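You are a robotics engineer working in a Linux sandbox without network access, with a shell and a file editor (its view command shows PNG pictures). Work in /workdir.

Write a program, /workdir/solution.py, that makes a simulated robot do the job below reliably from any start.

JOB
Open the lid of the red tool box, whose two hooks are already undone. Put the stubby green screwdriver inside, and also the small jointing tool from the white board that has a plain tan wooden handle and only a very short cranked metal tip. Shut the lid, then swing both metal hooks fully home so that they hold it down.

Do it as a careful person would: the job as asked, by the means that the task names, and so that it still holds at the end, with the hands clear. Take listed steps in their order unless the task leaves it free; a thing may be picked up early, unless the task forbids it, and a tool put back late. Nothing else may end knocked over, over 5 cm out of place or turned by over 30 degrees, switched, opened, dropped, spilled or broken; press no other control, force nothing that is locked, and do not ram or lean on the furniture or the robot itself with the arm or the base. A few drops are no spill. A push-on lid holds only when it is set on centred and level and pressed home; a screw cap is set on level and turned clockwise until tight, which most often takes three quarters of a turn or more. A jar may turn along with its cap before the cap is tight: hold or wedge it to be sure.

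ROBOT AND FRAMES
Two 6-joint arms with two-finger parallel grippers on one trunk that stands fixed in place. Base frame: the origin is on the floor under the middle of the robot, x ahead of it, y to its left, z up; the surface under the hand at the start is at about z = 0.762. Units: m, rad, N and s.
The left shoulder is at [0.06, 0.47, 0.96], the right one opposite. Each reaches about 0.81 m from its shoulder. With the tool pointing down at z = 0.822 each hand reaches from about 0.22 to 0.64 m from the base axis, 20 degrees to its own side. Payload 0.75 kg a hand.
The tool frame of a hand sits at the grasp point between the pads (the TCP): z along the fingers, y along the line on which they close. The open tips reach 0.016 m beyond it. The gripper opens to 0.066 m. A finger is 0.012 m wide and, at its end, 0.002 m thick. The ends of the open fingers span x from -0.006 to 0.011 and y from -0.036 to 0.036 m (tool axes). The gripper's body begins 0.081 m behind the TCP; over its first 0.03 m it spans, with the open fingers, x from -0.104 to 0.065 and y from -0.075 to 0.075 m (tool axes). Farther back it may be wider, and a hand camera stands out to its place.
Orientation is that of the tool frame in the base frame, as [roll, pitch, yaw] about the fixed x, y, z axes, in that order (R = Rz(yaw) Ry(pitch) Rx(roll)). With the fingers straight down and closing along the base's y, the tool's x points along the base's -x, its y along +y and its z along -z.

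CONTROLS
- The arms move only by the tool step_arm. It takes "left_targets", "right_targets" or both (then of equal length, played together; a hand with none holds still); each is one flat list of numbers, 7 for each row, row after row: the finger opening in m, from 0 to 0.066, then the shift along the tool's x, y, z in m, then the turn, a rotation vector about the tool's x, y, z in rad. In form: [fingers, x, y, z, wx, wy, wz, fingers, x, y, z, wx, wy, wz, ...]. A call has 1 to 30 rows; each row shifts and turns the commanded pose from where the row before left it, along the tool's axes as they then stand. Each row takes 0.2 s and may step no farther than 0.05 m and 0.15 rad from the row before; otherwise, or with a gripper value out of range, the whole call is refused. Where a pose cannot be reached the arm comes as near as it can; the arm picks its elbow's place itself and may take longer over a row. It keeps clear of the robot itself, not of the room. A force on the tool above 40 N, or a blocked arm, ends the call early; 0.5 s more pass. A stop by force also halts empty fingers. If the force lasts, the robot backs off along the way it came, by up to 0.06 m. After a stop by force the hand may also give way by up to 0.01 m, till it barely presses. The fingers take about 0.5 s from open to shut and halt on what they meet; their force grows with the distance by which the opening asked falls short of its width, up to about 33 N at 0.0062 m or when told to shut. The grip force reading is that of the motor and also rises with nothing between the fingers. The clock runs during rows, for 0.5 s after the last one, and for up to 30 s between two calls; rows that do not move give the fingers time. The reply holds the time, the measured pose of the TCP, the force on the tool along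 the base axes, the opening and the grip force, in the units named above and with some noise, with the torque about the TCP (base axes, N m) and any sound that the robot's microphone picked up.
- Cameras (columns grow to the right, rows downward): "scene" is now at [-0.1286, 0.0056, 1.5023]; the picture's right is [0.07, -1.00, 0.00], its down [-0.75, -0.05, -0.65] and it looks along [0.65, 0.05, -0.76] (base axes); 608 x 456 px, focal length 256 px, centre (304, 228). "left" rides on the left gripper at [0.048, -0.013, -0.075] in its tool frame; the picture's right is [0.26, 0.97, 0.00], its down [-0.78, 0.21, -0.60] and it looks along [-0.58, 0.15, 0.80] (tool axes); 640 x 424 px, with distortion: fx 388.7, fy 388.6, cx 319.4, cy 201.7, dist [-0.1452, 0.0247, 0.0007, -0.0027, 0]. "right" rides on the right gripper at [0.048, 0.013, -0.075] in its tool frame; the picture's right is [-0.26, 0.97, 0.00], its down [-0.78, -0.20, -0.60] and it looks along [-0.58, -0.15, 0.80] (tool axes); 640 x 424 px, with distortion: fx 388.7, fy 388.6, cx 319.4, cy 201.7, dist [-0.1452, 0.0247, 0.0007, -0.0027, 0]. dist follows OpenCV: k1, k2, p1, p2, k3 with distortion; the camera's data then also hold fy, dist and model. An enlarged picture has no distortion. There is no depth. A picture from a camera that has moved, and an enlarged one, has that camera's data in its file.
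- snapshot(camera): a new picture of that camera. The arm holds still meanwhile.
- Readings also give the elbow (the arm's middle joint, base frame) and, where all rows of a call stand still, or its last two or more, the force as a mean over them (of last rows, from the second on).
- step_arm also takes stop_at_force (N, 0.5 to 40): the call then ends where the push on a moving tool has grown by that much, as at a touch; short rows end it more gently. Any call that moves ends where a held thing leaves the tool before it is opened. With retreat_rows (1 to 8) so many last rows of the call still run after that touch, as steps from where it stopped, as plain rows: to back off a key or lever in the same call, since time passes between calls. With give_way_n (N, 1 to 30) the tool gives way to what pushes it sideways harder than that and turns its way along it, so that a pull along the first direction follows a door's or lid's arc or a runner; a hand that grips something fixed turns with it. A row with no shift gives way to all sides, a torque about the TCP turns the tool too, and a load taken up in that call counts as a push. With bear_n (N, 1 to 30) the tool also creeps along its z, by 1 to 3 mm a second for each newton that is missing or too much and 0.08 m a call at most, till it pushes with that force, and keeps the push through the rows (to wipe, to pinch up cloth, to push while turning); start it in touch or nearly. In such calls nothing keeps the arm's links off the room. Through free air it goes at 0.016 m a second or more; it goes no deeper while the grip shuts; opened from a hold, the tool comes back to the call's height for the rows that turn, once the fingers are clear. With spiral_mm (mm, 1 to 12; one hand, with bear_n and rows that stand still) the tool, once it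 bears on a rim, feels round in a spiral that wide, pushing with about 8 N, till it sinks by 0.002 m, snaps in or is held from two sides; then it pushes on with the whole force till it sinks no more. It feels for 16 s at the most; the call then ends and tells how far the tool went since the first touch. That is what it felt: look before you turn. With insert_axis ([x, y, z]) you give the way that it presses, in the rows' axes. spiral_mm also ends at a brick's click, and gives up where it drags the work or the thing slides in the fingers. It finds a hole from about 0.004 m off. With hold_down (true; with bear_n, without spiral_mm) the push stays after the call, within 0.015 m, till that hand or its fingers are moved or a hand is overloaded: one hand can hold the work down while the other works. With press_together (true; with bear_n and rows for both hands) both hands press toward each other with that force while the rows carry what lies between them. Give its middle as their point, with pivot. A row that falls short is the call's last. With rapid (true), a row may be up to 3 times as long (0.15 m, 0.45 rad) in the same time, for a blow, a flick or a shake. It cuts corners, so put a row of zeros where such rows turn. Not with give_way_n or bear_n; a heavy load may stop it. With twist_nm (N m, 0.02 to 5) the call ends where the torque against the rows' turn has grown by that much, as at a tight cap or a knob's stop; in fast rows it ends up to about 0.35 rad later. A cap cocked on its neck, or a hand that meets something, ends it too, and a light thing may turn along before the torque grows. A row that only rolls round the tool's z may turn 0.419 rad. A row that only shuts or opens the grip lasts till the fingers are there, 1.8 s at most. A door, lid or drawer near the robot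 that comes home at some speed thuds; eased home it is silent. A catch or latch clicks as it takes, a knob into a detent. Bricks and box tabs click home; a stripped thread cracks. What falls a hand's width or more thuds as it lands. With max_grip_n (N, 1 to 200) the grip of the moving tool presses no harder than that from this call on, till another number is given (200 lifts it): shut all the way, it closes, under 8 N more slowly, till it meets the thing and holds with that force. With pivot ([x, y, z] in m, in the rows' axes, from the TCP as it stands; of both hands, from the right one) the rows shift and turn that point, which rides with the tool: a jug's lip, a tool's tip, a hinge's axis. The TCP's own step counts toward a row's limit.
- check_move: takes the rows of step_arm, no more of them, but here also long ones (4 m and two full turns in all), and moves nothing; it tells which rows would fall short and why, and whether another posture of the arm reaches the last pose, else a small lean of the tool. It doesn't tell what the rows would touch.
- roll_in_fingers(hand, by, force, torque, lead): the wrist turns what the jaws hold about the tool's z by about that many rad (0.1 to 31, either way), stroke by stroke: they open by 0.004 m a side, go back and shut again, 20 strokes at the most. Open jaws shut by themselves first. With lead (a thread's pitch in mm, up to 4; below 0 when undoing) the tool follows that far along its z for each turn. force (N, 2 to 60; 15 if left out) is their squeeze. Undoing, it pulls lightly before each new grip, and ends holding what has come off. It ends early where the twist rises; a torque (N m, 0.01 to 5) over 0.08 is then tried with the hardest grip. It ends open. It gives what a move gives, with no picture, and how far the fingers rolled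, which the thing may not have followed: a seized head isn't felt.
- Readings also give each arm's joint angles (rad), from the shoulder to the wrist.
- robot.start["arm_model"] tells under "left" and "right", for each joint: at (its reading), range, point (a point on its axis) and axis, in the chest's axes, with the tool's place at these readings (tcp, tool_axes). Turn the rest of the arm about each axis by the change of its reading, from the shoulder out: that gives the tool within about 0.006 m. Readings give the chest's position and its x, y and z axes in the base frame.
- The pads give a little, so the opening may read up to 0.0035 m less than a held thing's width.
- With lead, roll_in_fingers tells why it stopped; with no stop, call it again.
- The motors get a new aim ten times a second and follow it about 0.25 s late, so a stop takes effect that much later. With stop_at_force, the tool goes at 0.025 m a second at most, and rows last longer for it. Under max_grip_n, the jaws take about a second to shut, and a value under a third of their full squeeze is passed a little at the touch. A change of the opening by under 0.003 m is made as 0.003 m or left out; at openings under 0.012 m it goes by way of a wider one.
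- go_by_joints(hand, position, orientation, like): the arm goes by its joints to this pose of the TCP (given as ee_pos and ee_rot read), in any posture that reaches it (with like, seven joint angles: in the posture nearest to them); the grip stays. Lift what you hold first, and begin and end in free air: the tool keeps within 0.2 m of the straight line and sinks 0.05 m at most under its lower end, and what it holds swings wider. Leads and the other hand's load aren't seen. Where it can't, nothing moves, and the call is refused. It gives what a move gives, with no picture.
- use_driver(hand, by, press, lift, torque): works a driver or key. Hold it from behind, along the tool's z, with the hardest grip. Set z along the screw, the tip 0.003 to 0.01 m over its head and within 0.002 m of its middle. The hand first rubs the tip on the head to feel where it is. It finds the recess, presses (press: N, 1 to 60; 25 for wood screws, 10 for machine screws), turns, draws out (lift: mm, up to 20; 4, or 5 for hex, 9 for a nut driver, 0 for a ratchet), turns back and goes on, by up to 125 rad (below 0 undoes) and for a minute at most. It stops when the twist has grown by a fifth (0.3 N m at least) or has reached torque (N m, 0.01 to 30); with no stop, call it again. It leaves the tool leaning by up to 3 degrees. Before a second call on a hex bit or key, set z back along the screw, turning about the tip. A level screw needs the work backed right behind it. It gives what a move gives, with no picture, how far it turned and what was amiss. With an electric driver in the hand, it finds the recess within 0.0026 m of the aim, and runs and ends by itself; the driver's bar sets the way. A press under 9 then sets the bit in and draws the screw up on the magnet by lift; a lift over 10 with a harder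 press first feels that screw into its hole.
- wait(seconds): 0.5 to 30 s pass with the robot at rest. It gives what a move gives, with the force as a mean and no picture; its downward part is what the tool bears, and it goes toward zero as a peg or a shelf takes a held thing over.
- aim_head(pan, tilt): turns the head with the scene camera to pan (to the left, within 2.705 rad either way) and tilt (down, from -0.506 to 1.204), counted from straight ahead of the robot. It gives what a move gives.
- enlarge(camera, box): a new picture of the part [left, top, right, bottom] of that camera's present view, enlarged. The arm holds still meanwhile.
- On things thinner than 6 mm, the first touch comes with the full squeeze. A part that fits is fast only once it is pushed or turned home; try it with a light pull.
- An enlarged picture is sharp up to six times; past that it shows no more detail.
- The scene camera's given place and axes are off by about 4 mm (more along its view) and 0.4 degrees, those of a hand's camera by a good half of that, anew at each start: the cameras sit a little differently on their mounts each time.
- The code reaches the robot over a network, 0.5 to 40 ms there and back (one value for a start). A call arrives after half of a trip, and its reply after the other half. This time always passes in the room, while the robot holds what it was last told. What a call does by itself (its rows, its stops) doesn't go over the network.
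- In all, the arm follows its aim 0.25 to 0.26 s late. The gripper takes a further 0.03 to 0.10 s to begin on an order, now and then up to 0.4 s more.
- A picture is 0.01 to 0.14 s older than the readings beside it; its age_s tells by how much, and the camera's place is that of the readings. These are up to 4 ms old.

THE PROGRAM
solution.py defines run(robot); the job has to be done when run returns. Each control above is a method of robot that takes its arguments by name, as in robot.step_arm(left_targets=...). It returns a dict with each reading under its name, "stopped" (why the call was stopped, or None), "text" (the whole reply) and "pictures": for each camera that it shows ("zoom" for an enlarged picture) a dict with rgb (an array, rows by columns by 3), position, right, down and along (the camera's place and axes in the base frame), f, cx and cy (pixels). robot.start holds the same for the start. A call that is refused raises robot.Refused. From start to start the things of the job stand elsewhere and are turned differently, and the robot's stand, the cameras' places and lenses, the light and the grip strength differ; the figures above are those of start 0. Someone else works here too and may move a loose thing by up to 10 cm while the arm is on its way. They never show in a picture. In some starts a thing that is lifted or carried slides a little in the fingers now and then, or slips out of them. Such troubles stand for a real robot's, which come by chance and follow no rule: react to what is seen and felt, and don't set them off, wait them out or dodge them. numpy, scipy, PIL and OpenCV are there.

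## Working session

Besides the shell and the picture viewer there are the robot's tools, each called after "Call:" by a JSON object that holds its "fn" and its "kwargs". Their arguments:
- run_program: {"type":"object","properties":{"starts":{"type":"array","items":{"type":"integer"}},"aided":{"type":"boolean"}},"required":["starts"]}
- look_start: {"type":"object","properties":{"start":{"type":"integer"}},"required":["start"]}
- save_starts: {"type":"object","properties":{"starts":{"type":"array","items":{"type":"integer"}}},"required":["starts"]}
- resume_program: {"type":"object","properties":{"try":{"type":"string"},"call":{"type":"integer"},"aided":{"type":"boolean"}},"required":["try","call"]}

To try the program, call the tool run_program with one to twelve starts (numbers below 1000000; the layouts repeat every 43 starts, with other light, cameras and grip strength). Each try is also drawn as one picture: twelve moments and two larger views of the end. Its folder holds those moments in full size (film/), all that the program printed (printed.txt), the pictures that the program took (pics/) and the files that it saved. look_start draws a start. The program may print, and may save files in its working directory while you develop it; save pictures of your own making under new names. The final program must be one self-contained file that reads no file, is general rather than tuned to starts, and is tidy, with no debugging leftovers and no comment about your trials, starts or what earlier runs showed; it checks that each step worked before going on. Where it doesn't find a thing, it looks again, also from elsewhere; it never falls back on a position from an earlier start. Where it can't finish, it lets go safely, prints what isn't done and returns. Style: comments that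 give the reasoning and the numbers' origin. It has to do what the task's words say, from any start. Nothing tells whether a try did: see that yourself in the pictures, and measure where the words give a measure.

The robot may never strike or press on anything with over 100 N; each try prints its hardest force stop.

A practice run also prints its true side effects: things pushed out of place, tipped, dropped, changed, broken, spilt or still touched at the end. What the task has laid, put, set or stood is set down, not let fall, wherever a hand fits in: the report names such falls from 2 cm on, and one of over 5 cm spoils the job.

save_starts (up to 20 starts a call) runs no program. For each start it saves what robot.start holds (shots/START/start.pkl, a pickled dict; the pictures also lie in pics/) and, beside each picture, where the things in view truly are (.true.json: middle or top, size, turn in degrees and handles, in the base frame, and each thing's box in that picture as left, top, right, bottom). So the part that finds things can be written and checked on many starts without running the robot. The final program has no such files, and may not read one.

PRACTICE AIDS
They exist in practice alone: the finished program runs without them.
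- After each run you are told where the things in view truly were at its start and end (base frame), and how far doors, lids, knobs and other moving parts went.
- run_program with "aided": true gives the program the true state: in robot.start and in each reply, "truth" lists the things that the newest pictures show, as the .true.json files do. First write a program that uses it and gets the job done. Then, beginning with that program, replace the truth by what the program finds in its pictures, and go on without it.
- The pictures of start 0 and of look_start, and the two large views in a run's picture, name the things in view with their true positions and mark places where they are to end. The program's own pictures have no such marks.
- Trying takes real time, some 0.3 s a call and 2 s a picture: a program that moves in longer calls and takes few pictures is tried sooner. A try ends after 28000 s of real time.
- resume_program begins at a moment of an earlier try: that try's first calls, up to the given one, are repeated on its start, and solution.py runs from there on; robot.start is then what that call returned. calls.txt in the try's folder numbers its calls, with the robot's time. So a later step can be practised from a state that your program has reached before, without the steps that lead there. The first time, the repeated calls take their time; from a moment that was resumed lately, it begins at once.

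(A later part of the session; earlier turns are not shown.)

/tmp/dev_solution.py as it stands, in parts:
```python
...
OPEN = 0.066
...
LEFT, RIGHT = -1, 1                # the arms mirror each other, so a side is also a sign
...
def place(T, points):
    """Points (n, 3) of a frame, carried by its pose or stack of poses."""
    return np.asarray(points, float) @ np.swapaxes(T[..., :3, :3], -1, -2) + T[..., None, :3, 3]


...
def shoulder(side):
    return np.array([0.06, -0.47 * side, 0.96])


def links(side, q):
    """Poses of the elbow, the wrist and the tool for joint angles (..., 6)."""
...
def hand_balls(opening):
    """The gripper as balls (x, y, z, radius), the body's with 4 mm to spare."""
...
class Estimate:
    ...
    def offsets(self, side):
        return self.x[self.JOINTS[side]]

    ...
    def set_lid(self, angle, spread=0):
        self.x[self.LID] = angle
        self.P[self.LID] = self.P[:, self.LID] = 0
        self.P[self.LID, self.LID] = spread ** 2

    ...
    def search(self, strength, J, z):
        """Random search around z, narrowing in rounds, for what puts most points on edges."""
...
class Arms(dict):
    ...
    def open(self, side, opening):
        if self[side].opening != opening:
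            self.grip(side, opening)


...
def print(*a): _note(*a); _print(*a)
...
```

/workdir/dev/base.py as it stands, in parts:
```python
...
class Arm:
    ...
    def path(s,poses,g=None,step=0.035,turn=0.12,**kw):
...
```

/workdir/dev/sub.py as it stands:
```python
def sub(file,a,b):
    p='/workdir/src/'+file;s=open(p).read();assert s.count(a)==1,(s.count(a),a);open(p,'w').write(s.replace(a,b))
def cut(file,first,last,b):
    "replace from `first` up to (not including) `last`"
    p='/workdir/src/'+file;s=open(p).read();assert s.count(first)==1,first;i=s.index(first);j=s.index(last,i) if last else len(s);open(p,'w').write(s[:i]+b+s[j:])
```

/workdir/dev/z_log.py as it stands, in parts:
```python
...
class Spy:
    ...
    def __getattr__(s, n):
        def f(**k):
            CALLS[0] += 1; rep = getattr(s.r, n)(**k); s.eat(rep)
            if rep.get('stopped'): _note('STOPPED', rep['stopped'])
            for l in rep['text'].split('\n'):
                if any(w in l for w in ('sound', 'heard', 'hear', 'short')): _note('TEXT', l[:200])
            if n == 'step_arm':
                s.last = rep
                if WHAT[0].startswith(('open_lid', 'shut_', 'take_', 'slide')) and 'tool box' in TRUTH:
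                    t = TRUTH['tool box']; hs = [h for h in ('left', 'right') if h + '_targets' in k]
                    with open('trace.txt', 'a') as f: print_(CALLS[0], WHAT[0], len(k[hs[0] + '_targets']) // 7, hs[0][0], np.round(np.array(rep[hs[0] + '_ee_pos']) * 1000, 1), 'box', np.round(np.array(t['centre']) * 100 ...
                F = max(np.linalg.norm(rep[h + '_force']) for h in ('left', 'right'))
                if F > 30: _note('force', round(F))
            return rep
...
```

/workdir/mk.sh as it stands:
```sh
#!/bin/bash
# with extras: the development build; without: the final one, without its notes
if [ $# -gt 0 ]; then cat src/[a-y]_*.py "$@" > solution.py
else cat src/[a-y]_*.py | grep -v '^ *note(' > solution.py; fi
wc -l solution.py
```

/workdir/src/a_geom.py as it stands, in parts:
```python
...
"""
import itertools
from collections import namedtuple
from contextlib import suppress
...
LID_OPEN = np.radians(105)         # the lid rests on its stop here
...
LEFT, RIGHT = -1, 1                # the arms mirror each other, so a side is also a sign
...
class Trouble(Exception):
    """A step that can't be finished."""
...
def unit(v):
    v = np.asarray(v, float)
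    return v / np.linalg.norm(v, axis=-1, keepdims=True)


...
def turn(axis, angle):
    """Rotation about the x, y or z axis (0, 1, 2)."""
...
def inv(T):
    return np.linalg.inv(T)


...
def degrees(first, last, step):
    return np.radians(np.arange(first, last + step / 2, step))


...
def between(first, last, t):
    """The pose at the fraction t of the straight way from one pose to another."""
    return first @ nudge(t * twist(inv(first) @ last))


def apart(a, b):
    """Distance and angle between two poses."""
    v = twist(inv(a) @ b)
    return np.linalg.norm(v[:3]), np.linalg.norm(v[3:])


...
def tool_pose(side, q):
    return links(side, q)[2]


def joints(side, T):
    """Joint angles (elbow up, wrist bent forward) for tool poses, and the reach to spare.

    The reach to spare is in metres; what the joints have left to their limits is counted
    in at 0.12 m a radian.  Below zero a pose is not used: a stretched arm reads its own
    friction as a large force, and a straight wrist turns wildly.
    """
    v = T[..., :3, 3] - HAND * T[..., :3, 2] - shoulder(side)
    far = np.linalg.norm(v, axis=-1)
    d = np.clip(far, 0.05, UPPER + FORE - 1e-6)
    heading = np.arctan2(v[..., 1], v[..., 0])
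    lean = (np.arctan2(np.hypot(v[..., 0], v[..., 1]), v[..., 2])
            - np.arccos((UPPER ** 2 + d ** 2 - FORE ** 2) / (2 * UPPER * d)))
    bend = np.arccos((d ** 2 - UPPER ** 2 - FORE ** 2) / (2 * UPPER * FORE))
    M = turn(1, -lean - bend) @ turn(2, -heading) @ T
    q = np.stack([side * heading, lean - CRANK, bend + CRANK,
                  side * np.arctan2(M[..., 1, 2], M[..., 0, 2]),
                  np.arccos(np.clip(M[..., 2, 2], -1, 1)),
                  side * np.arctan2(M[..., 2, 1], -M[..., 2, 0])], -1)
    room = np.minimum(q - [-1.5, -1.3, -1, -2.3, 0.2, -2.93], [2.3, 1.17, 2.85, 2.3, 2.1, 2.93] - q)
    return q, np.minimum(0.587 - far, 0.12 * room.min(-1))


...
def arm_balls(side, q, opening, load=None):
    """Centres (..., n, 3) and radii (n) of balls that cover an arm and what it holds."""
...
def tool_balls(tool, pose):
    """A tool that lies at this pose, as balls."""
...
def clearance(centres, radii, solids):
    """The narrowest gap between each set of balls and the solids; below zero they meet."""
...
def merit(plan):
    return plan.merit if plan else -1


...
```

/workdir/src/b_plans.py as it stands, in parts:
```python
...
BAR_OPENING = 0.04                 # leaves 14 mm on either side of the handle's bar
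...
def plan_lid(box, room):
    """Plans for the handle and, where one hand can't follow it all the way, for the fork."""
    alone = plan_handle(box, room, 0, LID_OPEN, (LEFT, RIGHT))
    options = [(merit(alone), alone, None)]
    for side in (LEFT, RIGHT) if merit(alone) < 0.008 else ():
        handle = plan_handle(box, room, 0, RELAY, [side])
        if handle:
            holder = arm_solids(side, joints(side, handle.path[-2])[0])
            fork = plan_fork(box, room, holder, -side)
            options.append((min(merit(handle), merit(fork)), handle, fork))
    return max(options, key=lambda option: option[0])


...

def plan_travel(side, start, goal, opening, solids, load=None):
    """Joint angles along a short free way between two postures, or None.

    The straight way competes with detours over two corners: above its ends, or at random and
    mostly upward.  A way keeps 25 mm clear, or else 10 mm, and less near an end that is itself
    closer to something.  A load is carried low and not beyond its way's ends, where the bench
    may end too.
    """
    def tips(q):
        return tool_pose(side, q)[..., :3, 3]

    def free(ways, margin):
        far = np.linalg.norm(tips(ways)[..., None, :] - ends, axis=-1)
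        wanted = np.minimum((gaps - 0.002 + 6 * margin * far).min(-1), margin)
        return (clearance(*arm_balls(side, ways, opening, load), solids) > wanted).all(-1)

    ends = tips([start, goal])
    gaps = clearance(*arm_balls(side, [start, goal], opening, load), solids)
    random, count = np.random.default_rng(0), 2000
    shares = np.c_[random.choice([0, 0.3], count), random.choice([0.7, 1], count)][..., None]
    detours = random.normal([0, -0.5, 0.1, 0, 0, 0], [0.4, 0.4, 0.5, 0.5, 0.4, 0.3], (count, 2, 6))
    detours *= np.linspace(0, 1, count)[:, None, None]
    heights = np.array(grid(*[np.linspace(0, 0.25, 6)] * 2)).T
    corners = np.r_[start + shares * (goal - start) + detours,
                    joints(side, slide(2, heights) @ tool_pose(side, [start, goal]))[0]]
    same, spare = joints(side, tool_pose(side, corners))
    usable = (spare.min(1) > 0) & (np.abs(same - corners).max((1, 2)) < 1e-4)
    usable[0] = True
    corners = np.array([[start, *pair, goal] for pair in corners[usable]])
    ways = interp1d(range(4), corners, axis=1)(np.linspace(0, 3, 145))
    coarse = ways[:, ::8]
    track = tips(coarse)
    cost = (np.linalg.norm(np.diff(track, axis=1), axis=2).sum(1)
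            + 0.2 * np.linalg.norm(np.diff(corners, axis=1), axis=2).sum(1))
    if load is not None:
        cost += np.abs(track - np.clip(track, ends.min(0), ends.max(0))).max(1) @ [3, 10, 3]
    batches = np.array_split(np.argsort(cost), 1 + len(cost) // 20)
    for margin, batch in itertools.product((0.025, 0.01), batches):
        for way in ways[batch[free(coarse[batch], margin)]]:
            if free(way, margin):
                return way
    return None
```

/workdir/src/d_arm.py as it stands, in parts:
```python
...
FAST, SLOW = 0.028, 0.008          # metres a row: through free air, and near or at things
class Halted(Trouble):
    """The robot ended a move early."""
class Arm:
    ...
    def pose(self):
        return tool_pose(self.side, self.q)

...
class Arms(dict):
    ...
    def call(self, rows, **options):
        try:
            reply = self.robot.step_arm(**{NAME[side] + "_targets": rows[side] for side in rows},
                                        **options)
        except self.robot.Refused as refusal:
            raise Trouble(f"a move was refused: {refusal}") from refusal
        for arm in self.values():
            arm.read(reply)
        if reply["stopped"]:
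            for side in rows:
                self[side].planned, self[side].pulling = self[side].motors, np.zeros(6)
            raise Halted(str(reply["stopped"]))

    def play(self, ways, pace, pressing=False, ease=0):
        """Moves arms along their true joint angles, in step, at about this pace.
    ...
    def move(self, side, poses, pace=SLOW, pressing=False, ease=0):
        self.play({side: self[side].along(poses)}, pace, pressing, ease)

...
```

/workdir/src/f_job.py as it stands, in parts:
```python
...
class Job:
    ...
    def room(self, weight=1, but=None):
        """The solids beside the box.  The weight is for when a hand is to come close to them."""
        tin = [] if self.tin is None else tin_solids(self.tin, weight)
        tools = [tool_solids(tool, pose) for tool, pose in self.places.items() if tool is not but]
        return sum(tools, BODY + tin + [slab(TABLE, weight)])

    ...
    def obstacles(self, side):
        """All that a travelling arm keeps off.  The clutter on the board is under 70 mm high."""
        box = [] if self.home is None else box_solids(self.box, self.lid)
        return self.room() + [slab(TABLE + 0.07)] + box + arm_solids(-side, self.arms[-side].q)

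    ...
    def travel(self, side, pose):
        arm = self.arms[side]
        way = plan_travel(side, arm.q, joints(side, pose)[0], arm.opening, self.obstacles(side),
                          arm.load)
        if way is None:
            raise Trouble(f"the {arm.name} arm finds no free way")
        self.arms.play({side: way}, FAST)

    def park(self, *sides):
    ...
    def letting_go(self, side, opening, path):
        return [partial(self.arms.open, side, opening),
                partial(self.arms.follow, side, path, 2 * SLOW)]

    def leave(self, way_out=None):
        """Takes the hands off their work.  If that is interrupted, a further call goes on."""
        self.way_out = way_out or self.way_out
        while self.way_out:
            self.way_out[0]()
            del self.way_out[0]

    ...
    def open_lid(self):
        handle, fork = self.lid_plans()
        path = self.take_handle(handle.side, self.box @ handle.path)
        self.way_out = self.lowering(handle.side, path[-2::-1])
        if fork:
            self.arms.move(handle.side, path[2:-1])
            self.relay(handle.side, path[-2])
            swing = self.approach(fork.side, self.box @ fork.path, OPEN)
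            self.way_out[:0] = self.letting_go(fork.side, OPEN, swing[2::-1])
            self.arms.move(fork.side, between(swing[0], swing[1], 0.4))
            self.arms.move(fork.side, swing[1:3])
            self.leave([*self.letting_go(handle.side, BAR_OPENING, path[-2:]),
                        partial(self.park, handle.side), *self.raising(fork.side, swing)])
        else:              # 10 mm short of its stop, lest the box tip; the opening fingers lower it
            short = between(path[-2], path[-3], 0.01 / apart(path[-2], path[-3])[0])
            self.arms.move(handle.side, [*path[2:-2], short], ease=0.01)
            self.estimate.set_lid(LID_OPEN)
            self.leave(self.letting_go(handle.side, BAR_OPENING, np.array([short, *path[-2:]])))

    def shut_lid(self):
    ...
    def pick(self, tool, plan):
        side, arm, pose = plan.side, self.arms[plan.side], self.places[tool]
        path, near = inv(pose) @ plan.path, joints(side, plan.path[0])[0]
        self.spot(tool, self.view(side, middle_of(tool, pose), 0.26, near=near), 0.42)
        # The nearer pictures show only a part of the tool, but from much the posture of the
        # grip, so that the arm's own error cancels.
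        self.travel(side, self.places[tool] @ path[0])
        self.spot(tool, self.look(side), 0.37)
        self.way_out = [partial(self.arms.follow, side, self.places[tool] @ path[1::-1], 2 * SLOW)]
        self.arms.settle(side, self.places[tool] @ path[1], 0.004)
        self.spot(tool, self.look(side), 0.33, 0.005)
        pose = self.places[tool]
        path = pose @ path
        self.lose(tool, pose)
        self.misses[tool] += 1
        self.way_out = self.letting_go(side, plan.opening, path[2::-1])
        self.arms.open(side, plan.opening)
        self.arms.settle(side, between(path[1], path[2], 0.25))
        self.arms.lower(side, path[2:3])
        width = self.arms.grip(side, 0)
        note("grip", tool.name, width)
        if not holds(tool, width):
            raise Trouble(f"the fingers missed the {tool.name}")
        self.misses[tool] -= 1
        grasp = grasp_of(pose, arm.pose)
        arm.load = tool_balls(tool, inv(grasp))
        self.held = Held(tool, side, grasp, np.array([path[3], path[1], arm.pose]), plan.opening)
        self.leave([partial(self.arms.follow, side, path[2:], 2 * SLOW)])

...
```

Call:
{"fn": "run_program", "kwargs": {"starts": [1], "aided": true}}

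```text
start 1: the program ran to its end; ended at 3 s after 260 calls; force stops 0; side effects: none; picture: runs/040_start1/film.png
truly, at the start (base frame, m): tool box lid middle [0.354, -0.129, 0.915], turned to -0.0 degrees (shut 0.0, open 105.0); stubby screwdriver middle [0.38, 0.21, 0.939], turned -90.0 degrees; tool box middle [0.354, -0.129, 0.822], turned 90.0 degrees; short jointer middle [0.674, -0.433, 0.792], turned 67.0 degrees; right tool box hook middle [0.459, 0.013, 0.869], turned to 50.3 degrees (shut 0.0, open 80.0); left tool box hook middle [0.457, -0.272, 0.869], turned to 50.3 degrees (shut 0.0, open 80.0); lid middle [0.38, 0.21, 0.921], turned -90.0 degrees; emulsion tin middle [0.38, 0.21, 0.84], turned -90.0 degrees; tan rag middle [0.563, -0.213, 0.765], its own corners [[0.588, -0.122, 0.769], [0.509, -0.244, 0.763], [0.59, -0.302, 0.767], [0.51, -0.182, 0.763]], 62% lying open
truly, at the end (base frame, m): tool box lid middle [0.354, -0.129, 0.915], turned to -0.0 degrees (shut 0.0, open 105.0); stubby screwdriver middle [0.38, 0.21, 0.939], turned -90.0 degrees; tool box middle [0.354, -0.129, 0.822], turned 90.0 degrees; short jointer middle [0.674, -0.433, 0.792], turned 67.0 degrees; right tool box hook middle [0.459, 0.013, 0.869], turned to 50.3 degrees (shut 0.0, open 80.0); left tool box hook middle [0.457, -0.272, 0.869], turned to 50.3 degrees (shut 0.0, open 80.0); lid middle [0.38, 0.21, 0.921], turned -90.0 degrees; emulsion tin middle [0.38, 0.21, 0.84], turned -90.0 degrees; tan rag middle [0.563, -0.213, 0.765], its own corners [[0.588, -0.122, 0.769], [0.509, -0.244, 0.763], [0.59, -0.302, 0.767], [0.51, -0.182, 0.763]], 62% lying open
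truly, parts that move: tool box lid turns from 0 (shut) to 105 (open) degrees: -0 at the start, -0 to -0 on the way, -0 at the end; right tool box hook turns from 0 (shut) to 80 (open) degrees: 50.3 at the start, 50.3 to 50.3 on the way, 50.3 at the end; left tool box hook turns from 0 (shut) to 80 (open) degrees: 50.3 at the start, 50.3 to 50.3 on the way, 50.3 at the end
```

```bash
cd /workdir; cp /tmp/dev_solution.py solution.py; cd dev; cat > p1.py <<'E'
from lib import *
import collections,re
D=pickle.load(open('/workdir/runs/040_start1/probe.pkl','rb'))
C=collections.Counter(re.sub(r'[-\d.]+','#',r['text'])[:260] for w,r in D)
for t,n in C.most_common(6): print(n,repr(t))
print(D[0][1])
print([r for w,r in D if 'short' in r['text']][0])
E
python p1.py
```

```text
245 'every row is in reach'
3 "right hand would fall short: row #, #, #, # (row #: the arm would meet the robot's body; short by # m and # rad; no clear posture reaches the last pose from here)"
2 "right hand would fall short: row #, #, #, #, # (row #: the arm would meet the robot's body; short by # m and # rad; no clear posture reaches the last pose from here)"
2 "right hand would fall short: row # (row #: the arm would meet the robot's body; short by # m and # rad; no clear posture reaches the last pose from here; it does with the tool turned by [#, #, #] rad about the base axes)"
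2 "right hand would fall short: row #, #, #, #, #, # (row #: the arm would meet the robot's body; short by # m and # rad; no clear posture reaches the last pose from here)"
1 "right hand would fall short: row #, #, #, #, #, #, # (row #: the arm would meet the robot's body; short by # m and # rad; no clear posture reaches the last pose from here)"
{'stopped': None, 'text': 'every row is in reach', 'every row is in reach': '', 'truth': [{'name': 'tool box lid', 'centre': [0.354, -0.129, 0.915], 'handles': [[0.354, -0.129, 0.956]], 'moves': 'turns', 'axis': [-0.01, -1.0, 0.0], 'pivot': [0.257, -0.128, 0.882], 'now': -0.0, 'shut_open': [0.0, 105.0]}, {'name': 'stubby screwdriver', 'centre': [0.38, 0.21, 0.939], 'size': [0.095, 0.036, 0.033], 'yaw': -90.0, 'tilt': 0, 'foot_top_z': [0.923, 0.956], 'handles': [[0.38, 0.236, 0.939]]}, {'name': 'tool box', 'centre': [0.354, -0.129, 0.822], 'size': [0.4, 0.19, 0.12], 'yaw': 90.0, 'tilt': 0, 'foot_top_z': [0.762, 0.882]}, {'name': 'short jointer', 'centre': [0.674, -0.433, 0.792], 'size': [0.156, 0.081, 0.026], 'yaw': 67.0, 'tilt': 2, 'foot_top_z': [0.776, 0.807]}, {'name': 'right tool box hook', 'centre': [0.459, 0.013, 0.869], 'handles': [[0.469, 0.029, 0.879]], 'moves': 'turns', 'axis': [-1.0, 0.01, 0.0], 'pivot': [0.456, -0.02, 0.854], 'now': 50.3, 'shut_open': [0.0, 80.0]}, {'name': 'left tool box hook', 'centre': [0.457, -0.272, 0.869], 'handles': [[0.467, -0.289, 0.879]], 'moves': 'turns', 'axis': [1.0, -0.01, 0.0], 'pivot': [0.454, -0.24, 0.854], 'now': 50.3, 'shut_open': [0.0, 80.0]}, {'name': 'lid', 'centre': [0.38, 0.21, 0.921], 'size': [0.147, 0.147, 0.004], 'yaw': -90.0, 'tilt': 0, 'foot_top_z': [0.92, 0.923]}, {'name': 'emulsion tin', 'centre': [0.38, 0.21, 0.84], 'size': [0.148, 0.148, 0.157], 'yaw': -90.0, 'tilt': 0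, 'foot_top_z': [0.762, 0.919]}, {'name': 'tan rag', 'centre': [0.563, -0.213, 0.765], 'corners': [[0.59, -0.302, 0.767], [0.588, -0.122, 0.769], [0.51, -0.182, 0.763], [0.509, -0.244, 0.763]], 'top_z': 0.775, 'own_corners': [[0.588, -0.122, 0.769], [0.509, -0.244, 0.763], [0.59, -0.302, 0.767], [0.51, -0.182, 0.763]], 'lies_open': 0.62}]}
{'stopped': None, 'text': "right hand would fall short: row 24, 25, 26, 27, 28, 29, 30 (row 24: the arm would meet the robot's body; short by 0.007 m and 0.087 rad; no clear posture reaches the last pose from here)", 'right hand would fall short': "row 24, 25, 26, 27, 28, 29, 30 (row 24: the arm would meet the robot's body; short by 0.007 m and 0.087 rad; no clear posture reaches the last pose from here)", 'truth': [{'name': 'tool box lid', 'centre': [0.354, -0.129, 0.915], 'handles': [[0.354, -0.129, 0.956]], 'moves': 'turns', 'axis': [-0.01, -1.0, 0.0], 'pivot': [0.257, -0.128, 0.882], 'now': -0.0, 'shut_open': [0.0, 105.0]}, {'name': 'stubby screwdriver', 'centre': [0.38, 0.21, 0.939], 'size': [0.095, 0.036, 0.033], 'yaw': -90.0, 'tilt': 0, 'foot_top_z': [0.923, 0.956], 'handles': [[0.38, 0.236, 0.939]]}, {'name': 'tool box', 'centre': [0.354, -0.129, 0.822], 'size': [0.4, 0.19, 0.12], 'yaw': 90.0, 'tilt': 0, 'foot_top_z': [0.762, 0.882]}, {'name': 'short jointer', 'centre': [0.674, -0.433, 0.792], 'size': [0.156, 0.081, 0.026], 'yaw': 67.0, 'tilt': 2, 'foot_top_z': [0.776, 0.807]}, {'name': 'right tool box hook', 'centre': [0.459, 0.013, 0.869], 'handles': [[0.469, 0.029, 0.879]], 'moves': 'turns', 'axis': [-1.0, 0.01, 0.0], 'pivot': [0.456, -0.02, 0.854], 'now': 50.3, 'shut_open': [0.0, 80.0]}, {'name': 'left tool box hook', 'centre': [0.457, -0.272, 0.869], 'handles': [[0.467, -0.289, 0.879]], 'moves': 'turns', 'axis': [1.0, -0.01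, 0.0], 'pivot': [0.454, -0.24, 0.854], 'now': 50.3, 'shut_open': [0.0, 80.0]}, {'name': 'lid', 'centre': [0.38, 0.21, 0.921], 'size': [0.147, 0.147, 0.004], 'yaw': -90.0, 'tilt': 0, 'foot_top_z': [0.92, 0.923]}, {'name': 'emulsion tin', 'centre': [0.38, 0.21, 0.84], 'size': [0.148, 0.148, 0.157], 'yaw': -90.0, 'tilt': 0, 'foot_top_z': [0.762, 0.919]}, {'name': 'tan rag', 'centre': [0.563, -0.213, 0.765], 'corners': [[0.59, -0.302, 0.767], [0.588, -0.122, 0.769], [0.51, -0.182, 0.763], [0.509, -0.244, 0.763]], 'top_z': 0.775, 'own_corners': [[0.588, -0.122, 0.769], [0.509, -0.244, 0.763], [0.59, -0.302, 0.767], [0.51, -0.182, 0.763]], 'lies_open': 0.62}]}
```

```bash
cd /workdir/dev; cat > p1.py <<'E'
from lib import *
import collections,re
D=pickle.load(open('/workdir/runs/040_start1/probe.pkl','rb'))
ok=[];bad=[]
for w,r in D:
    m=re.search(r'row (\d+): ([^;]*)',r['text'])
    if m: k=int(m.group(1)); ok+=list(w[:k]); bad.append((w[k],m.group(2)))
    else: ok+=list(w)
ok=np.array(ok)
def feats(q):
    e,w,T=links(RIGHT,q); s=shoulder(RIGHT)
    c=place(T,hand_balls(OPEN)[:,:3]); r=hand_balls(OPEN)[:,3]
    d=(np.linalg.norm((c-s)[...,:2],axis=-1)-r).min(-1)
    v=T[...,:3,3]-s
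    return np.stack([np.hypot(v[...,0],v[...,1]),v[...,2],d,T[...,0,3],T[...,1,3]],-1)
for q,t in bad: print(feats(q),q.round(2),t[-20:])
F=feats(ok)
for lim in (0.08,0.1,0.12,0.14,0.16,0.18,0.2): print(lim,(F[:,0]<lim).sum())
E
python p1.py
```

```text
[ 0.081 -0.009  0.072  0.129 -0.427] [ 1.23 -0.18  2.51 -0.26  1.78 -2.14] eet the robot's body
[ 0.095 -0.    -0.     0.124 -0.541] [-0.16 -1.01  2.65 -0.3   1.52 -1.  ] eet the robot's body
[ 0.139 -0.045  0.023  0.182 -0.536] [ 0.19 -0.92  2.82 -0.51  1.15  2.19] eet the robot's body
[ 0.154 -0.003  0.023  0.052 -0.316] [ 0.41 -0.88  2.81  0.81  1.49 -1.99] eet the robot's body
[ 0.083  0.022  0.051  0.143 -0.466] [-0.83 -0.16  2.5   0.35  1.94 -1.64] eet the robot's body
[ 0.112 -0.029  0.056  0.159 -0.523] [ 0.6   0.01  2.61 -0.52  1.68 -2.13] eet the robot's body
[ 0.074 -0.01   0.035  0.131 -0.488] [-0.54 -0.5   2.53  0.11  1.67 -1.96] eet the robot's body
[ 0.138  0.064  0.012  0.178 -0.399] [-1.   -0.65  2.71  0.85  1.98  0.69] eet the robot's body
[ 0.103 -0.044  0.048  0.149 -0.417] [ 0.2  -0.5   2.6   0.17  1.41 -2.26] eet the robot's body
[ 0.076 -0.017  0.041  0.128 -0.436] [ 0.08 -0.08  2.47  0.15  1.78 -2.18] eet the robot's body
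[ 0.085 -0.028  0.062  0.125 -0.526] [-0.9  -0.15  2.46  0.08  1.69 -0.83] eet the robot's body
[ 0.055  0.011  0.022  0.103 -0.436] [ 0.56 -0.23  2.48  0.03  1.9   1.21] eet the robot's body
[ 0.135  0.41  -0.04   0.163 -0.384] [ 0.28 -0.57  0.97  0.31  2.05  0.81] se from this posture
[ 0.125 -0.017  0.03   0.125 -0.577] [ 0.23 -0.37  2.73 -0.64  1.62 -1.37] eet the robot's body
[ 0.066  0.05   0.014  0.095 -0.526] [-0.09 -0.69  2.46 -0.29  1.95 -0.65] eet the robot's body
0.08 5
0.1 23
0.12 63
0.14 138
0.16 264
0.18 405
0.2 624
```

```bash
cd /workdir/dev; cat sub.py; cat > /tmp/ed.py <<'E'
import sys; sys.path.insert(0,'/workdir/dev')
from sub import *
A,B,D,F=['/workdir/src/'+n for n in('a_geom.py','b_plans.py','d_arm.py','f_job.py')]
sub(A,"import itertools\nfrom collections","import copy\nimport itertools\nfrom collections")
sub(A,'''    in at 0.12 m a radian.  Below zero a pose is not used: a stretched arm reads its own
    friction as a large force, and a straight wrist turns wildly.
''','''    in at 0.12 m a radian.  Below zero a pose is not used: a stretched arm reads its own
    friction as a large force, a straight wrist turns wildly, and within 0.17 m of the
    shoulder's upright axis the hand may meet the arm's own base.
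''')
sub(A,'''    return q, np.minimum(0.587 - far, 0.12 * room.min(-1))
''','''    out = np.linalg.norm(T[..., :2, 3] - shoulder(side)[:2], axis=-1)
    return q, np.min([0.587 - far, out - 0.17, 0.12 * room.min(-1)], 0)
''')
sub(B,"for side in (LEFT, RIGHT) if merit(alone) < 0.008 else ():","for side in (LEFT, RIGHT) if merit(alone) < 0.01 else ():")
sub(B,'''def plan_travel(side, start, goal, opening, solids, load=None):
    """Joint angles along a short free way between two postures, or None.
''','''def plan_travels(side, start, goal, opening, solids, load=None):
    """Yields the joint angles along free ways between two postures, the short ones first.
''')
sub(B,'''    def free(ways, margin):
        far = np.linalg.norm(tips(ways)[..., None, :] - ends, axis=-1)
        wanted = np.minimum((gaps - 0.002 + 6 * margin * far).min(-1), margin)
        return (clearance(*arm_balls(side, ways, opening, load), solids) > wanted).all(-1)

    ends = tips([start, goal])
''','''    def spare(q):
        same, reach = joints(side, tool_pose(side, q))
        return np.where(np.abs(same - q).max(-1) < 1e-4, reach, -1).min(-1)

    def free(ways, margin):
        far = np.linalg.norm(tips(ways)[..., None, :] - ends, axis=-1)
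        wanted = np.minimum((gaps - 0.002 + 6 * margin * far).min(-1), margin)
        clear = clearance(*arm_balls(side, ways, opening, load), solids) > wanted
        return clear.all(-1) & (spare(ways) > least)

    ends, least = tips([start, goal]), min(spare([start, goal]), 0) - 0.005
''')
sub(B,'''    same, spare = joints(side, tool_pose(side, corners))
    usable = (spare.min(1) > 0) & (np.abs(same - corners).max((1, 2)) < 1e-4)
    usable[0] = True
''','''    usable = spare(corners) > 0
    usable[0] = True
''')
sub(B,"@ [3, 10, 3]","@ [3, 20, 3]")
sub(B,'''        for way in ways[batch[free(coarse[batch], margin)]]:
            if free(way, margin):
                return way
    return None
''','''        yield from (way for way in ways[batch[free(coarse[batch], margin)]] if free(way, margin))
''')
sub(D,'''        if reply["stopped"]:
            for side in rows:
                self[side].planned, self[side].pulling = self[side].motors, np.zeros(6)
            raise Halted(str(reply["stopped"]))
''','''        if reply["stopped"] or "out of reach" in reply["text"]:
            for side in rows:
                self[side].planned, self[side].pulling = self[side].motors, np.zeros(6)
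            raise Halted(str(reply["stopped"] or "a move fell short"))

    def can_go(self, side, way):
        """Asks the robot, which also knows where an arm would meet its body, about a way."""
        arm = copy.copy(self[side])
        rows = arm.rows(way[4::5] - arm.estimate.offsets(side))
        try:
            return "fall short" not in self.robot.check_move(**{arm.name + "_targets": rows})["text"]
        except self.robot.Refused:
            return False
''')
sub(F,'''        way = plan_travel(side, arm.q, joints(side, pose)[0], arm.opening, self.obstacles(side),
                          arm.load)
        if way is None:
            raise Trouble(f"the {arm.name} arm finds no free way")
        self.arms.play({side: way}, FAST)
''','''        ways = plan_travels(side, arm.q, joints(side, pose)[0], arm.opening, self.obstacles(side),
                            arm.load)
        way = next(filter(partial(self.arms.can_go, side), itertools.islice(ways, 30)), None)
        if way is None:
            raise Trouble(f"the {arm.name} arm finds no free way")
        self.arms.play({side: way}, FAST)
''')
sub(F,'''        else:              # 10 mm short of its stop, lest the box tip; the opening fingers lower it
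            short = between(path[-2], path[-3], 0.01 / apart(path[-2], path[-3])[0])
            self.arms.move(handle.side, [*path[2:-2], short], ease=0.01)
            self.estimate.set_lid(LID_OPEN)
            self.leave(self.letting_go(handle.side, BAR_OPENING, np.array([short, *path[-2:]])))
''','''        else:
            # The grip ends 10 mm short of the lid's stop, lest the box tip; the lid goes the rest
            # on the open fingers.  They open 5 mm a side only: a tip that digs into the lid sticks.
            short = between(path[-2], path[-3], 0.01 / apart(path[-2], path[-3])[0])
            self.arms.move(handle.side, [*path[2:-2], short], ease=0.01)
            self.estimate.set_lid(LID_OPEN)
            self.leave(self.letting_go(handle.side, 0.022, np.array([short, *path[-2:]])))
''')
sub(F,'''        arm.load = tool_balls(tool, inv(grasp))
''','''        # A crank may hang down, if the tool lay on something or turns in the fingers.
        rolls = turn(0, np.sign(pose[2, 2]) * degrees(0, 90, 45))
        arm.load = np.concatenate([tool_balls(tool, inv(grasp) @ roll) for roll in rolls])
''')
sub('/workdir/dev/z_log.py',"('sound', 'heard', 'hear', 'short')","('sound', 'heard', 'hear', 'short', 'out of reach')")
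E
python /tmp/ed.py; ls carry*.pkl; grep -ln carry0 *.py
```

```text
def sub(file,a,b):
    p='/workdir/src/'+file;s=open(p).read();assert s.count(a)==1,(s.count(a),a);open(p,'w').write(s.replace(a,b))
def cut(file,first,last,b):
    "replace from `first` up to (not including) `last`"
    p='/workdir/src/'+file;s=open(p).read();assert s.count(first)==1,first;i=s.index(first);j=s.index(last,i) if last else len(s);open(p,'w').write(s[:i]+b+s[j:])
carry0.pkl
carry1.pkl
e3.pyTraceback (most recent call last):
  File "/tmp/ed.py", line 4, in <module>
    sub(A,"import itertools\nfrom collections","import copy\nimport itertools\nfrom collections")
    ~~~^^^^^^^^^^^^^^^^^^^^^^^^^^^^^^^^^^^^^^^^^^^^^^^^^^^^^^^^^^^^^^^^^^^^^^^^^^^^^^^^^^^^^^^^^^
  File "/workdir/dev/sub.py", line 2, in sub
    p='/workdir/src/'+file;s=open(p).read();assert s.count(a)==1,(s.count(a),a);open(p,'w').write(s.replace(a,b))
                             ~~~~^^^
FileNotFoundError: [Errno 2] No such file or directory: '/workdir/src//workdir/src/a_geom.py'
```

```bash
cd /workdir/dev; sed -i "s#A,B,D,F=.*#A,B,D,F=('a_geom.py','b_plans.py','d_arm.py','f_job.py')#; s#'/workdir/dev/z_log.py'#'../dev/z_log.py'#" /tmp/ed.py; python /tmp/ed.py; cat > e3.py <<'E'
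from lib import *
D={**pickle.load(open('carry0.pkl','rb')),**pickle.load(open('carry1.pkl','rb'))}
def swept(load):
    # load: 13 balls of the jointer in the hand's frame; roll them down about the handle's axis
    c=load[2,:3]; ax=unit(load[4,:3]-load[0,:3]); out=[]
    return c,ax
for s in sorted(D)[int(sys.argv[1])::2]:
    line='%2d %s'%(s,'AB'[int(D[s]['jointer'][5][0,0]>0)])
    for n,roll in (('screwdriver',0),('jointer',0),('jointer',1)):
        side,a,b,solids,load,box,tin=D[s][n]
        if roll:
            c,ax=swept(load); T=tool_pose(side,a)
            opts=[np.concatenate([np.c_[c+Rotation.from_rotvec(ax*sg*r).apply(load[:,:3]-c),load[:,3]] for r in degrees(0,90,45)]) for sg in (1,-1)]
            load=min(opts,key=lambda l:place(T,l[:,:3])[:,2].min())
        t=time.time()
        way=next(plan_travels(side,a,b,0,solids,load),None)
        if way is None: line+=' | none'; continue
        T=tool_pose(side,way); c=place(T,load[2:3,:3])[:,0]
        seg=np.r_[0,np.linalg.norm(np.diff(c,axis=0),axis=1)]+1e-9
        inside=np.maximum(c[:,1]-(tin[1]-0.665),np.minimum(c[:,0]-tin[0]-0.21,c[:,1]-(tin[1]-0.85)))
        g=clearance(*arm_balls(side,way,0,load),solids)
        line+=' | len %.2f top %.2f floor %.2f gap %3.0f %3.0f %.0fs'%(seg.sum(),c[:,2].max(),seg[inside<0.02].sum(),g[30:-30].min()*1000,g[-1]*1000,time.time()-t)
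    print(line,flush=True)
E
export OMP_NUM_THREADS=1; (python e3.py 0 > /tmp/g50.txt &  python e3.py 1 > /tmp/g51.txt; wait); sort -n /tmp/g50.txt /tmp/g51.txt
```

```text
 0 B | len 0.35 top 1.01 floor 0.00 gap  25  50 0s | len 0.41 top 0.95 floor 0.00 gap  26  40 0s | len 0.41 top 0.97 floor 0.00 gap  -8  37 0s
 1 B | len 0.27 top 1.01 floor 0.00 gap  37  52 0s | len 0.41 top 0.95 floor 0.00 gap  26  37 0s | len 0.41 top 0.96 floor 0.00 gap  15 -17 0s
 2 A | len 0.39 top 1.01 floor 0.00 gap  39  49 0s | len 0.81 top 1.21 floor 0.00 gap  34  55 1s | len 0.47 top 1.01 floor 0.00 gap  -9  37 0s
 3 A | len 0.35 top 1.01 floor 0.00 gap  45  36 0s | len 0.89 top 1.24 floor 0.00 gap  76  55 1s | len 0.75 top 1.16 floor 0.00 gap  17  37 1s
 4 B | len 0.28 top 1.01 floor 0.00 gap  38  42 0s | len 0.42 top 0.96 floor 0.00 gap  27  46 0s | len 0.42 top 0.98 floor 0.00 gap   2   1 0s
 5 A | len 0.34 top 1.01 floor 0.00 gap  34  49 0s | len 0.81 top 1.16 floor 0.00 gap  44  55 1s | len 0.81 top 1.16 floor 0.00 gap  40  33 1s
 6 B | len 0.32 top 1.01 floor 0.00 gap  32  42 0s | len 0.51 top 1.00 floor 0.00 gap  23  49 0s | len 0.51 top 0.97 floor 0.00 gap  -1   7 0s
 7 A | len 0.36 top 1.01 floor 0.00 gap  38  65 0s | len 1.08 top 1.27 floor 0.00 gap  43  55 1s | len 0.72 top 1.14 floor 0.00 gap   1  37 1s
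 8 A | len 0.35 top 1.01 floor 0.00 gap  33  49 0s | len 0.95 top 1.24 floor 0.00 gap  76  55 1s | len 0.73 top 1.14 floor 0.00 gap  20  37 1s
 9 A | len 0.35 top 1.01 floor 0.00 gap  36  49 0s | len 0.91 top 1.20 floor 0.00 gap  29  55 1s | len 0.76 top 1.14 floor 0.00 gap  23  37 1s
10 B | len 0.28 top 1.03 floor 0.00 gap  30  53 0s | len 0.47 top 0.95 floor 0.00 gap  27  41 0s | len 0.51 top 0.96 floor 0.00 gap  23  37 0s
11 A | len 0.42 top 1.02 floor 0.00 gap  34  49 0s | len 0.78 top 1.18 floor 0.00 gap  50  55 1s | len 0.52 top 1.01 floor 0.00 gap  -9  37 0s
12 A | len 0.37 top 1.01 floor 0.00 gap  36  31 0s | len 0.77 top 1.15 floor 0.00 gap  28  33 1s | len 0.70 top 1.16 floor 0.00 gap  20  22 1s
13 B | len 0.31 top 1.01 floor 0.00 gap  44  49 0s | len 0.33 top 0.95 floor 0.00 gap  25  55 0s | len 0.32 top 0.95 floor 0.00 gap -10  37 0s
14 A | len 0.39 top 1.01 floor 0.00 gap  28  49 0s | len 0.79 top 1.14 floor 0.00 gap  35  55 1s | len 0.79 top 1.14 floor 0.00 gap  30  37 1s
15 B | len 0.33 top 1.01 floor 0.00 gap  37  64 0s | len 0.28 top 0.96 floor 0.00 gap  25  37 0s | len 0.27 top 0.96 floor 0.00 gap -17  23 0s
16 A | len 0.41 top 1.06 floor 0.00 gap  32  58 0s | len 0.52 top 1.05 floor 0.00 gap  30  41 0s | len 0.44 top 0.98 floor 0.00 gap   6  37 0s
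17 A | len 0.34 top 1.01 floor 0.00 gap  35  65 0s | len 0.85 top 1.18 floor 0.00 gap  41  55 1s | len 0.73 top 1.14 floor 0.00 gap  11  37 1s
18 A | len 0.29 top 1.01 floor 0.00 gap  36  49 0s | len 0.75 top 1.16 floor 0.00 gap  32  55 1s | len 0.55 top 1.01 floor 0.00 gap  -6  37 1s
19 A | len 0.38 top 1.03 floor 0.00 gap  53  65 0s | len 1.19 top 1.31 floor 0.00 gap  68  55 1s | len 0.72 top 1.14 floor 0.00 gap  -0  37 1s
20 B | len 0.26 top 1.01 floor 0.00 gap  38  31 0s | len 0.39 top 0.97 floor 0.00 gap  26  69 0s | len 0.40 top 0.99 floor 0.00 gap  -3  49 0s
21 B | len 0.38 top 1.01 floor 0.00 gap  24  58 0s | len 0.43 top 0.96 floor 0.00 gap  26  46 0s | len 0.40 top 0.96 floor 0.00 gap  -0  37 0s
22 A | len 0.34 top 1.01 floor 0.00 gap  35  49 0s | len 0.81 top 1.16 floor 0.00 gap  44  55 1s | len 0.81 top 1.16 floor 0.00 gap  39  33 1s
23 B | len 0.30 top 1.01 floor 0.00 gap  35  45 0s | len 0.43 top 0.95 floor 0.00 gap  26  46 0s | len 0.43 top 0.97 floor 0.00 gap  -1   1 0s
24 A | len 0.27 top 1.01 floor 0.00 gap  25  49 0s | len 0.59 top 1.05 floor 0.00 gap  40  55 0s | len 0.45 top 0.96 floor 0.00 gap  -7  37 0s
25 B | len 0.27 top 1.01 floor 0.00 gap  38  42 0s | len 0.40 top 0.95 floor 0.00 gap  25  46 0s | len 0.40 top 0.95 floor 0.00 gap   2  -3 0s
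26 A | len 0.31 top 1.01 floor 0.00 gap  40  49 0s | len 0.74 top 1.16 floor 0.00 gap  29  55 1s | len 0.74 top 1.16 floor 0.00 gap  26  37 1s
27 A | len 0.33 top 1.01 floor 0.00 gap  42  30 0s | len 0.73 top 1.14 floor 0.00 gap  26  55 1s | len 0.52 top 1.03 floor 0.00 gap  -7  37 0s
28 A | len 0.31 top 1.01 floor 0.00 gap  37  49 0s | len 0.76 top 1.15 floor 0.00 gap  36  55 1s | len 0.76 top 1.15 floor 0.00 gap  35  37 1s
29 B | len 0.33 top 1.01 floor 0.00 gap  37  64 0s | len 0.33 top 0.95 floor 0.00 gap  26  54 0s | len 0.33 top 0.95 floor 0.00 gap  -4  37 0s
30 A | len 0.32 top 1.01 floor 0.00 gap  26  49 0s | len 0.83 top 1.14 floor 0.00 gap  36  55 1s | len 0.83 top 1.14 floor 0.00 gap  29  37 1s
31 A | len 0.42 top 1.01 floor 0.00 gap  54  49 0s | len 0.76 top 1.18 floor 0.00 gap  41  55 1s | len 0.76 top 1.18 floor 0.00 gap  41  37 1s
32 A | len 0.41 top 1.01 floor 0.00 gap  47  49 0s | len 0.77 top 1.14 floor 0.00 gap  31  55 1s | len 0.77 top 1.14 floor 0.00 gap  21  37 1s
33 A | len 0.41 top 1.01 floor 0.00 gap  37  49 0s | len 0.74 top 1.14 floor 0.00 gap  31  55 0s | len 0.52 top 1.03 floor 0.00 gap  -3  37 0s
34 B | len 0.30 top 1.01 floor 0.00 gap  35  53 0s | len 0.38 top 0.96 floor 0.00 gap  32  20 0s | len 0.37 top 0.97 floor 0.00 gap  -6  -6 0s
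35 B | len 0.33 top 1.01 floor 0.00 gap  38  64 0s | len 0.27 top 0.96 floor 0.00 gap  26  37 0s | len 0.28 top 0.96 floor 0.00 gap -18  23 0s
36 B | len 0.33 top 1.01 floor 0.00 gap  38  52 0s | len 0.47 top 0.96 floor 0.00 gap  29  52 0s | len 0.47 top 0.97 floor 0.00 gap   6   9 0s
37 A | len 0.39 top 1.03 floor 0.00 gap  55  49 0s | len 0.81 top 1.17 floor 0.00 gap  41  55 1s | len 0.81 top 1.17 floor 0.00 gap  39  37 1s
38 A | len 0.29 top 1.01 floor 0.00 gap  31  49 0s | len 0.78 top 1.14 floor 0.00 gap  34  55 1s | len 0.78 top 1.14 floor 0.00 gap  27  37 1s
39 B | len 0.36 top 1.01 floor 0.00 gap  37  44 0s | len 0.32 top 0.97 floor 0.00 gap  31  49 0s | len 0.31 top 0.97 floor 0.00 gap   0  45 0s
40 B | len 0.33 top 1.01 floor 0.00 gap  26  52 0s | len 0.39 top 0.95 floor 0.00 gap  26  41 0s | len 0.38 top 0.96 floor 0.00 gap -11  37 0s
41 A | len 0.43 top 1.02 floor 0.00 gap  28  49 0s | len 0.75 top 1.17 floor 0.00 gap  37  55 1s | len 0.58 top 1.06 floor 0.00 gap -14  37 1s
42 A | len 0.34 top 1.01 floor 0.00 gap  33  49 0s | len 0.80 top 1.15 floor 0.00 gap  32  55 1s | len 0.80 top 1.15 floor 0.00 gap  32  33 1s
```

```bash
cd /workdir/dev; cat > /tmp/ed.py <<'E'
import sys; sys.path.insert(0,'/workdir/dev')
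from sub import *
A,B,D,F=('a_geom.py','b_plans.py','d_arm.py','f_job.py')
cut(B,'''    def free(ways, margin):''','''    random, count = np.random.default_rng(0), 2000''','''    def gaps(q):
        """The arm's narrowest gap, then the gap from each ball of its load to each solid."""
        found = [clearance(*arm_balls(side, q, opening), solids)[..., None]]
        if load is not None:
            centres = place(tool_pose(side, q), load[:, :3])[..., None, :]
            found += [clearance(centres, load[:, 3:], [solid]) for solid in solids]
        return np.concatenate(found, -1)

    def free(ways, margin):
        far = np.linalg.norm(tips(ways)[..., None, :] - ends, axis=-1, keepdims=True)
        wanted = np.minimum((at_ends - 0.002 + 6 * margin * far).min(-2), margin)
        return (gaps(ways) > wanted).all((-2, -1)) & (spare(ways) > least)

    ends, at_ends = tips([start, goal]), gaps([start, goal])
    least = min(spare([start, goal]), 0) - 0.005
''')
E
python /tmp/ed.py; sed -i 's/g=clearance(\*arm_balls(side,way,0,load),solids)/g=clearance(*arm_balls(side,way,0,load),[x for x in solids if x[1].max()<1])/' e3.py; export OMP_NUM_THREADS=1; (python e3.py 0 > /tmp/g50.txt &  python e3.py 1 > /tmp/g51.txt; wait); sort -n /tmp/g50.txt /tmp/g51.txt | sed 's/len //g; s/floor/f/g'
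```

```text
 0 B | 0.35 top 1.01 f 0.00 gap  25  50 0s | 0.41 top 0.95 f 0.00 gap  26  40 0s | 0.46 top 0.99 f 0.00 gap  29  40 0s
 1 B | 0.27 top 1.01 f 0.00 gap  37  52 0s | 0.41 top 0.95 f 0.00 gap  26  37 0s | 0.52 top 1.01 f 0.00 gap  13 -17 0s
 2 A | 0.39 top 1.01 f 0.00 gap  39  49 0s | 0.81 top 1.21 f 0.00 gap  34  55 1s | 0.85 top 1.20 f 0.00 gap  48  48 1s
 3 A | 0.35 top 1.01 f 0.00 gap  45  36 0s | 0.89 top 1.24 f 0.00 gap  76  55 1s | 0.89 top 1.24 f 0.00 gap  37  48 1s
 4 B | 0.28 top 1.01 f 0.00 gap  38  42 0s | 0.42 top 0.96 f 0.00 gap  27  46 0s | 0.51 top 1.01 f 0.00 gap  21   1 0s
 5 A | 0.34 top 1.01 f 0.00 gap  34  49 0s | 0.81 top 1.16 f 0.00 gap  44  55 1s | 0.81 top 1.16 f 0.00 gap  40  33 1s
 6 B | 0.32 top 1.01 f 0.00 gap  32  42 0s | 0.51 top 1.00 f 0.00 gap  23  49 0s | 0.59 top 1.00 f 0.00 gap  27   7 0s
 7 A | 0.36 top 1.01 f 0.00 gap  38  65 0s | 1.08 top 1.27 f 0.00 gap  43  55 1s | 1.08 top 1.27 f 0.00 gap  43  48 1s
 8 A | 0.35 top 1.01 f 0.00 gap  33  49 0s | 0.95 top 1.24 f 0.00 gap  76  55 1s | 0.95 top 1.24 f 0.00 gap  66  48 1s
 9 A | 0.35 top 1.01 f 0.00 gap  36  49 0s | 0.91 top 1.20 f 0.00 gap  29  55 1s | 0.95 top 1.25 f 0.00 gap  56  48 1s
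10 B | 0.28 top 1.03 f 0.00 gap  30  53 0s | 0.47 top 0.95 f 0.00 gap  27  41 0s | 0.52 top 0.99 f 0.00 gap  29  41 0s
11 A | 0.42 top 1.02 f 0.00 gap  34  49 0s | 0.78 top 1.18 f 0.00 gap  50  55 1s | 0.78 top 1.18 f 0.00 gap  30  48 1s
12 A | 0.37 top 1.01 f 0.00 gap  36  31 0s | 0.77 top 1.15 f 0.00 gap  28  33 1s | 0.82 top 1.26 f 0.00 gap  29  22 1s
13 B | 0.31 top 1.01 f 0.00 gap  44  49 0s | 0.33 top 0.95 f 0.00 gap  25  55 0s | 0.36 top 0.98 f 0.00 gap  31  48 0s
14 A | 0.39 top 1.01 f 0.00 gap  28  49 0s | 0.79 top 1.14 f 0.00 gap  35  55 1s | 0.79 top 1.14 f 0.00 gap  30  48 1s
15 B | 0.33 top 1.01 f 0.00 gap  37  64 0s | 0.28 top 0.96 f 0.00 gap  25  37 0s | 0.40 top 1.04 f 0.00 gap  37  23 0s
16 A | 0.41 top 1.06 f 0.00 gap  32  58 0s | 0.52 top 1.05 f 0.00 gap  30  41 0s | 0.56 top 1.06 f 0.00 gap  48  41 1s
17 A | 0.34 top 1.01 f 0.00 gap  35  65 0s | 0.85 top 1.18 f 0.00 gap  41  55 1s | 0.86 top 1.17 f 0.00 gap  44  48 1s
18 A | 0.29 top 1.01 f 0.00 gap  36  49 0s | 0.75 top 1.16 f 0.00 gap  32  55 1s | 0.85 top 1.18 f 0.00 gap  30  48 1s
19 A | 0.38 top 1.03 f 0.00 gap  53  65 0s | 1.19 top 1.31 f 0.00 gap  68  55 1s | 1.19 top 1.31 f 0.00 gap  68  48 1s
20 B | 0.26 top 1.01 f 0.00 gap  38  31 0s | 0.39 top 0.97 f 0.00 gap  26  69 0s | 0.45 top 1.03 f 0.00 gap  28  52 0s
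21 B | 0.38 top 1.01 f 0.00 gap  24  58 0s | 0.43 top 0.96 f 0.00 gap  26  46 0s | 0.48 top 0.97 f 0.00 gap  30  46 0s
22 A | 0.34 top 1.01 f 0.00 gap  35  49 0s | 0.81 top 1.16 f 0.00 gap  44  55 1s | 0.81 top 1.16 f 0.00 gap  39  33 1s
23 B | 0.30 top 1.01 f 0.00 gap  35  45 0s | 0.43 top 0.95 f 0.00 gap  26  46 0s | 0.54 top 1.01 f 0.00 gap  19   1 0s
24 A | 0.27 top 1.01 f 0.00 gap  25  49 0s | 0.59 top 1.05 f 0.00 gap  40  55 0s | 0.59 top 1.05 f 0.00 gap  31  48 1s
25 B | 0.27 top 1.01 f 0.00 gap  38  42 0s | 0.40 top 0.95 f 0.00 gap  25  46 0s | 0.47 top 0.97 f 0.00 gap  16  -3 0s
26 A | 0.31 top 1.01 f 0.00 gap  40  49 0s | 0.74 top 1.16 f 0.00 gap  29  55 1s | 0.74 top 1.16 f 0.00 gap  26  48 1s
27 A | 0.33 top 1.01 f 0.00 gap  42  30 0s | 0.73 top 1.14 f 0.00 gap  26  55 1s | 0.75 top 1.16 f 0.00 gap  26  48 1s
28 A | 0.31 top 1.01 f 0.00 gap  37  49 0s | 0.76 top 1.15 f 0.00 gap  36  55 1s | 0.76 top 1.15 f 0.00 gap  35  48 1s
29 B | 0.33 top 1.01 f 0.00 gap  37  64 0s | 0.33 top 0.95 f 0.00 gap  26  54 0s | 0.38 top 1.00 f 0.00 gap  34  48 0s
30 A | 0.32 top 1.01 f 0.00 gap  26  49 0s | 0.83 top 1.14 f 0.00 gap  36  55 1s | 0.83 top 1.14 f 0.00 gap  29  48 1s
31 A | 0.42 top 1.01 f 0.00 gap  54  49 0s | 0.76 top 1.18 f 0.00 gap  41  55 1s | 0.76 top 1.18 f 0.00 gap  41  48 1s
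32 A | 0.41 top 1.01 f 0.00 gap  47  49 0s | 0.77 top 1.14 f 0.00 gap  31  55 1s | 0.86 top 1.23 f 0.00 gap  29  48 1s
33 A | 0.41 top 1.01 f 0.00 gap  37  49 0s | 0.74 top 1.14 f 0.00 gap  31  55 1s | 0.77 top 1.16 f 0.00 gap  34  48 1s
34 B | 0.30 top 1.01 f 0.00 gap  35  53 0s | 0.38 top 0.96 f 0.00 gap  32  20 0s | 0.51 top 1.00 f 0.00 gap  24  -6 0s
35 B | 0.33 top 1.01 f 0.00 gap  38  64 0s | 0.27 top 0.96 f 0.00 gap  26  37 0s | 0.39 top 1.04 f 0.00 gap  37  23 0s
36 B | 0.33 top 1.01 f 0.00 gap  38  52 0s | 0.47 top 0.96 f 0.00 gap  29  52 0s | 0.49 top 0.99 f 0.00 gap  25   9 0s
37 A | 0.39 top 1.03 f 0.00 gap  55  49 0s | 0.81 top 1.17 f 0.00 gap  41  55 1s | 0.81 top 1.17 f 0.00 gap  39  48 1s
38 A | 0.29 top 1.01 f 0.00 gap  31  49 0s | 0.78 top 1.14 f 0.00 gap  34  55 1s | 0.78 top 1.14 f 0.00 gap  27  48 1s
39 B | 0.36 top 1.01 f 0.00 gap  37  44 0s | 0.32 top 0.97 f 0.00 gap  31  49 0s | 0.40 top 1.02 f 0.00 gap  34  49 0s
40 B | 0.33 top 1.01 f 0.00 gap  26  52 0s | 0.39 top 0.95 f 0.00 gap  26  41 0s | 0.43 top 0.98 f 0.00 gap  27  41 0s
41 A | 0.43 top 1.02 f 0.00 gap  28  49 0s | 0.75 top 1.17 f 0.00 gap  37  55 1s | 0.75 top 1.17 f 0.00 gap  28  48 1s
42 A | 0.34 top 1.01 f 0.00 gap  33  49 0s | 0.80 top 1.15 f 0.00 gap  32  55 1s | 0.80 top 1.15 f 0.00 gap  32  33 1s
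```

```bash
cd /workdir; python - <<'E'
import sys; sys.path.insert(0,'dev')
from sub import *
sub('d_arm.py','''        try:
            return "fall short" not in self.robot.check_move(**{arm.name + "_targets": rows})["text"]
        except self.robot.Refused:
            return False
''','''        try:
            reply = self.robot.check_move(**{arm.name + "_targets": rows})
        except self.robot.Refused:
            return False
        return "fall short" not in reply["text"]
''')
E
./mk.sh; python /tmp/unused.py; awk 'length>100' solution.py; ./mk.sh dev/z_log.py
```

```text
2054 solution.py
def run
undefined set()
2123 solution.py
```

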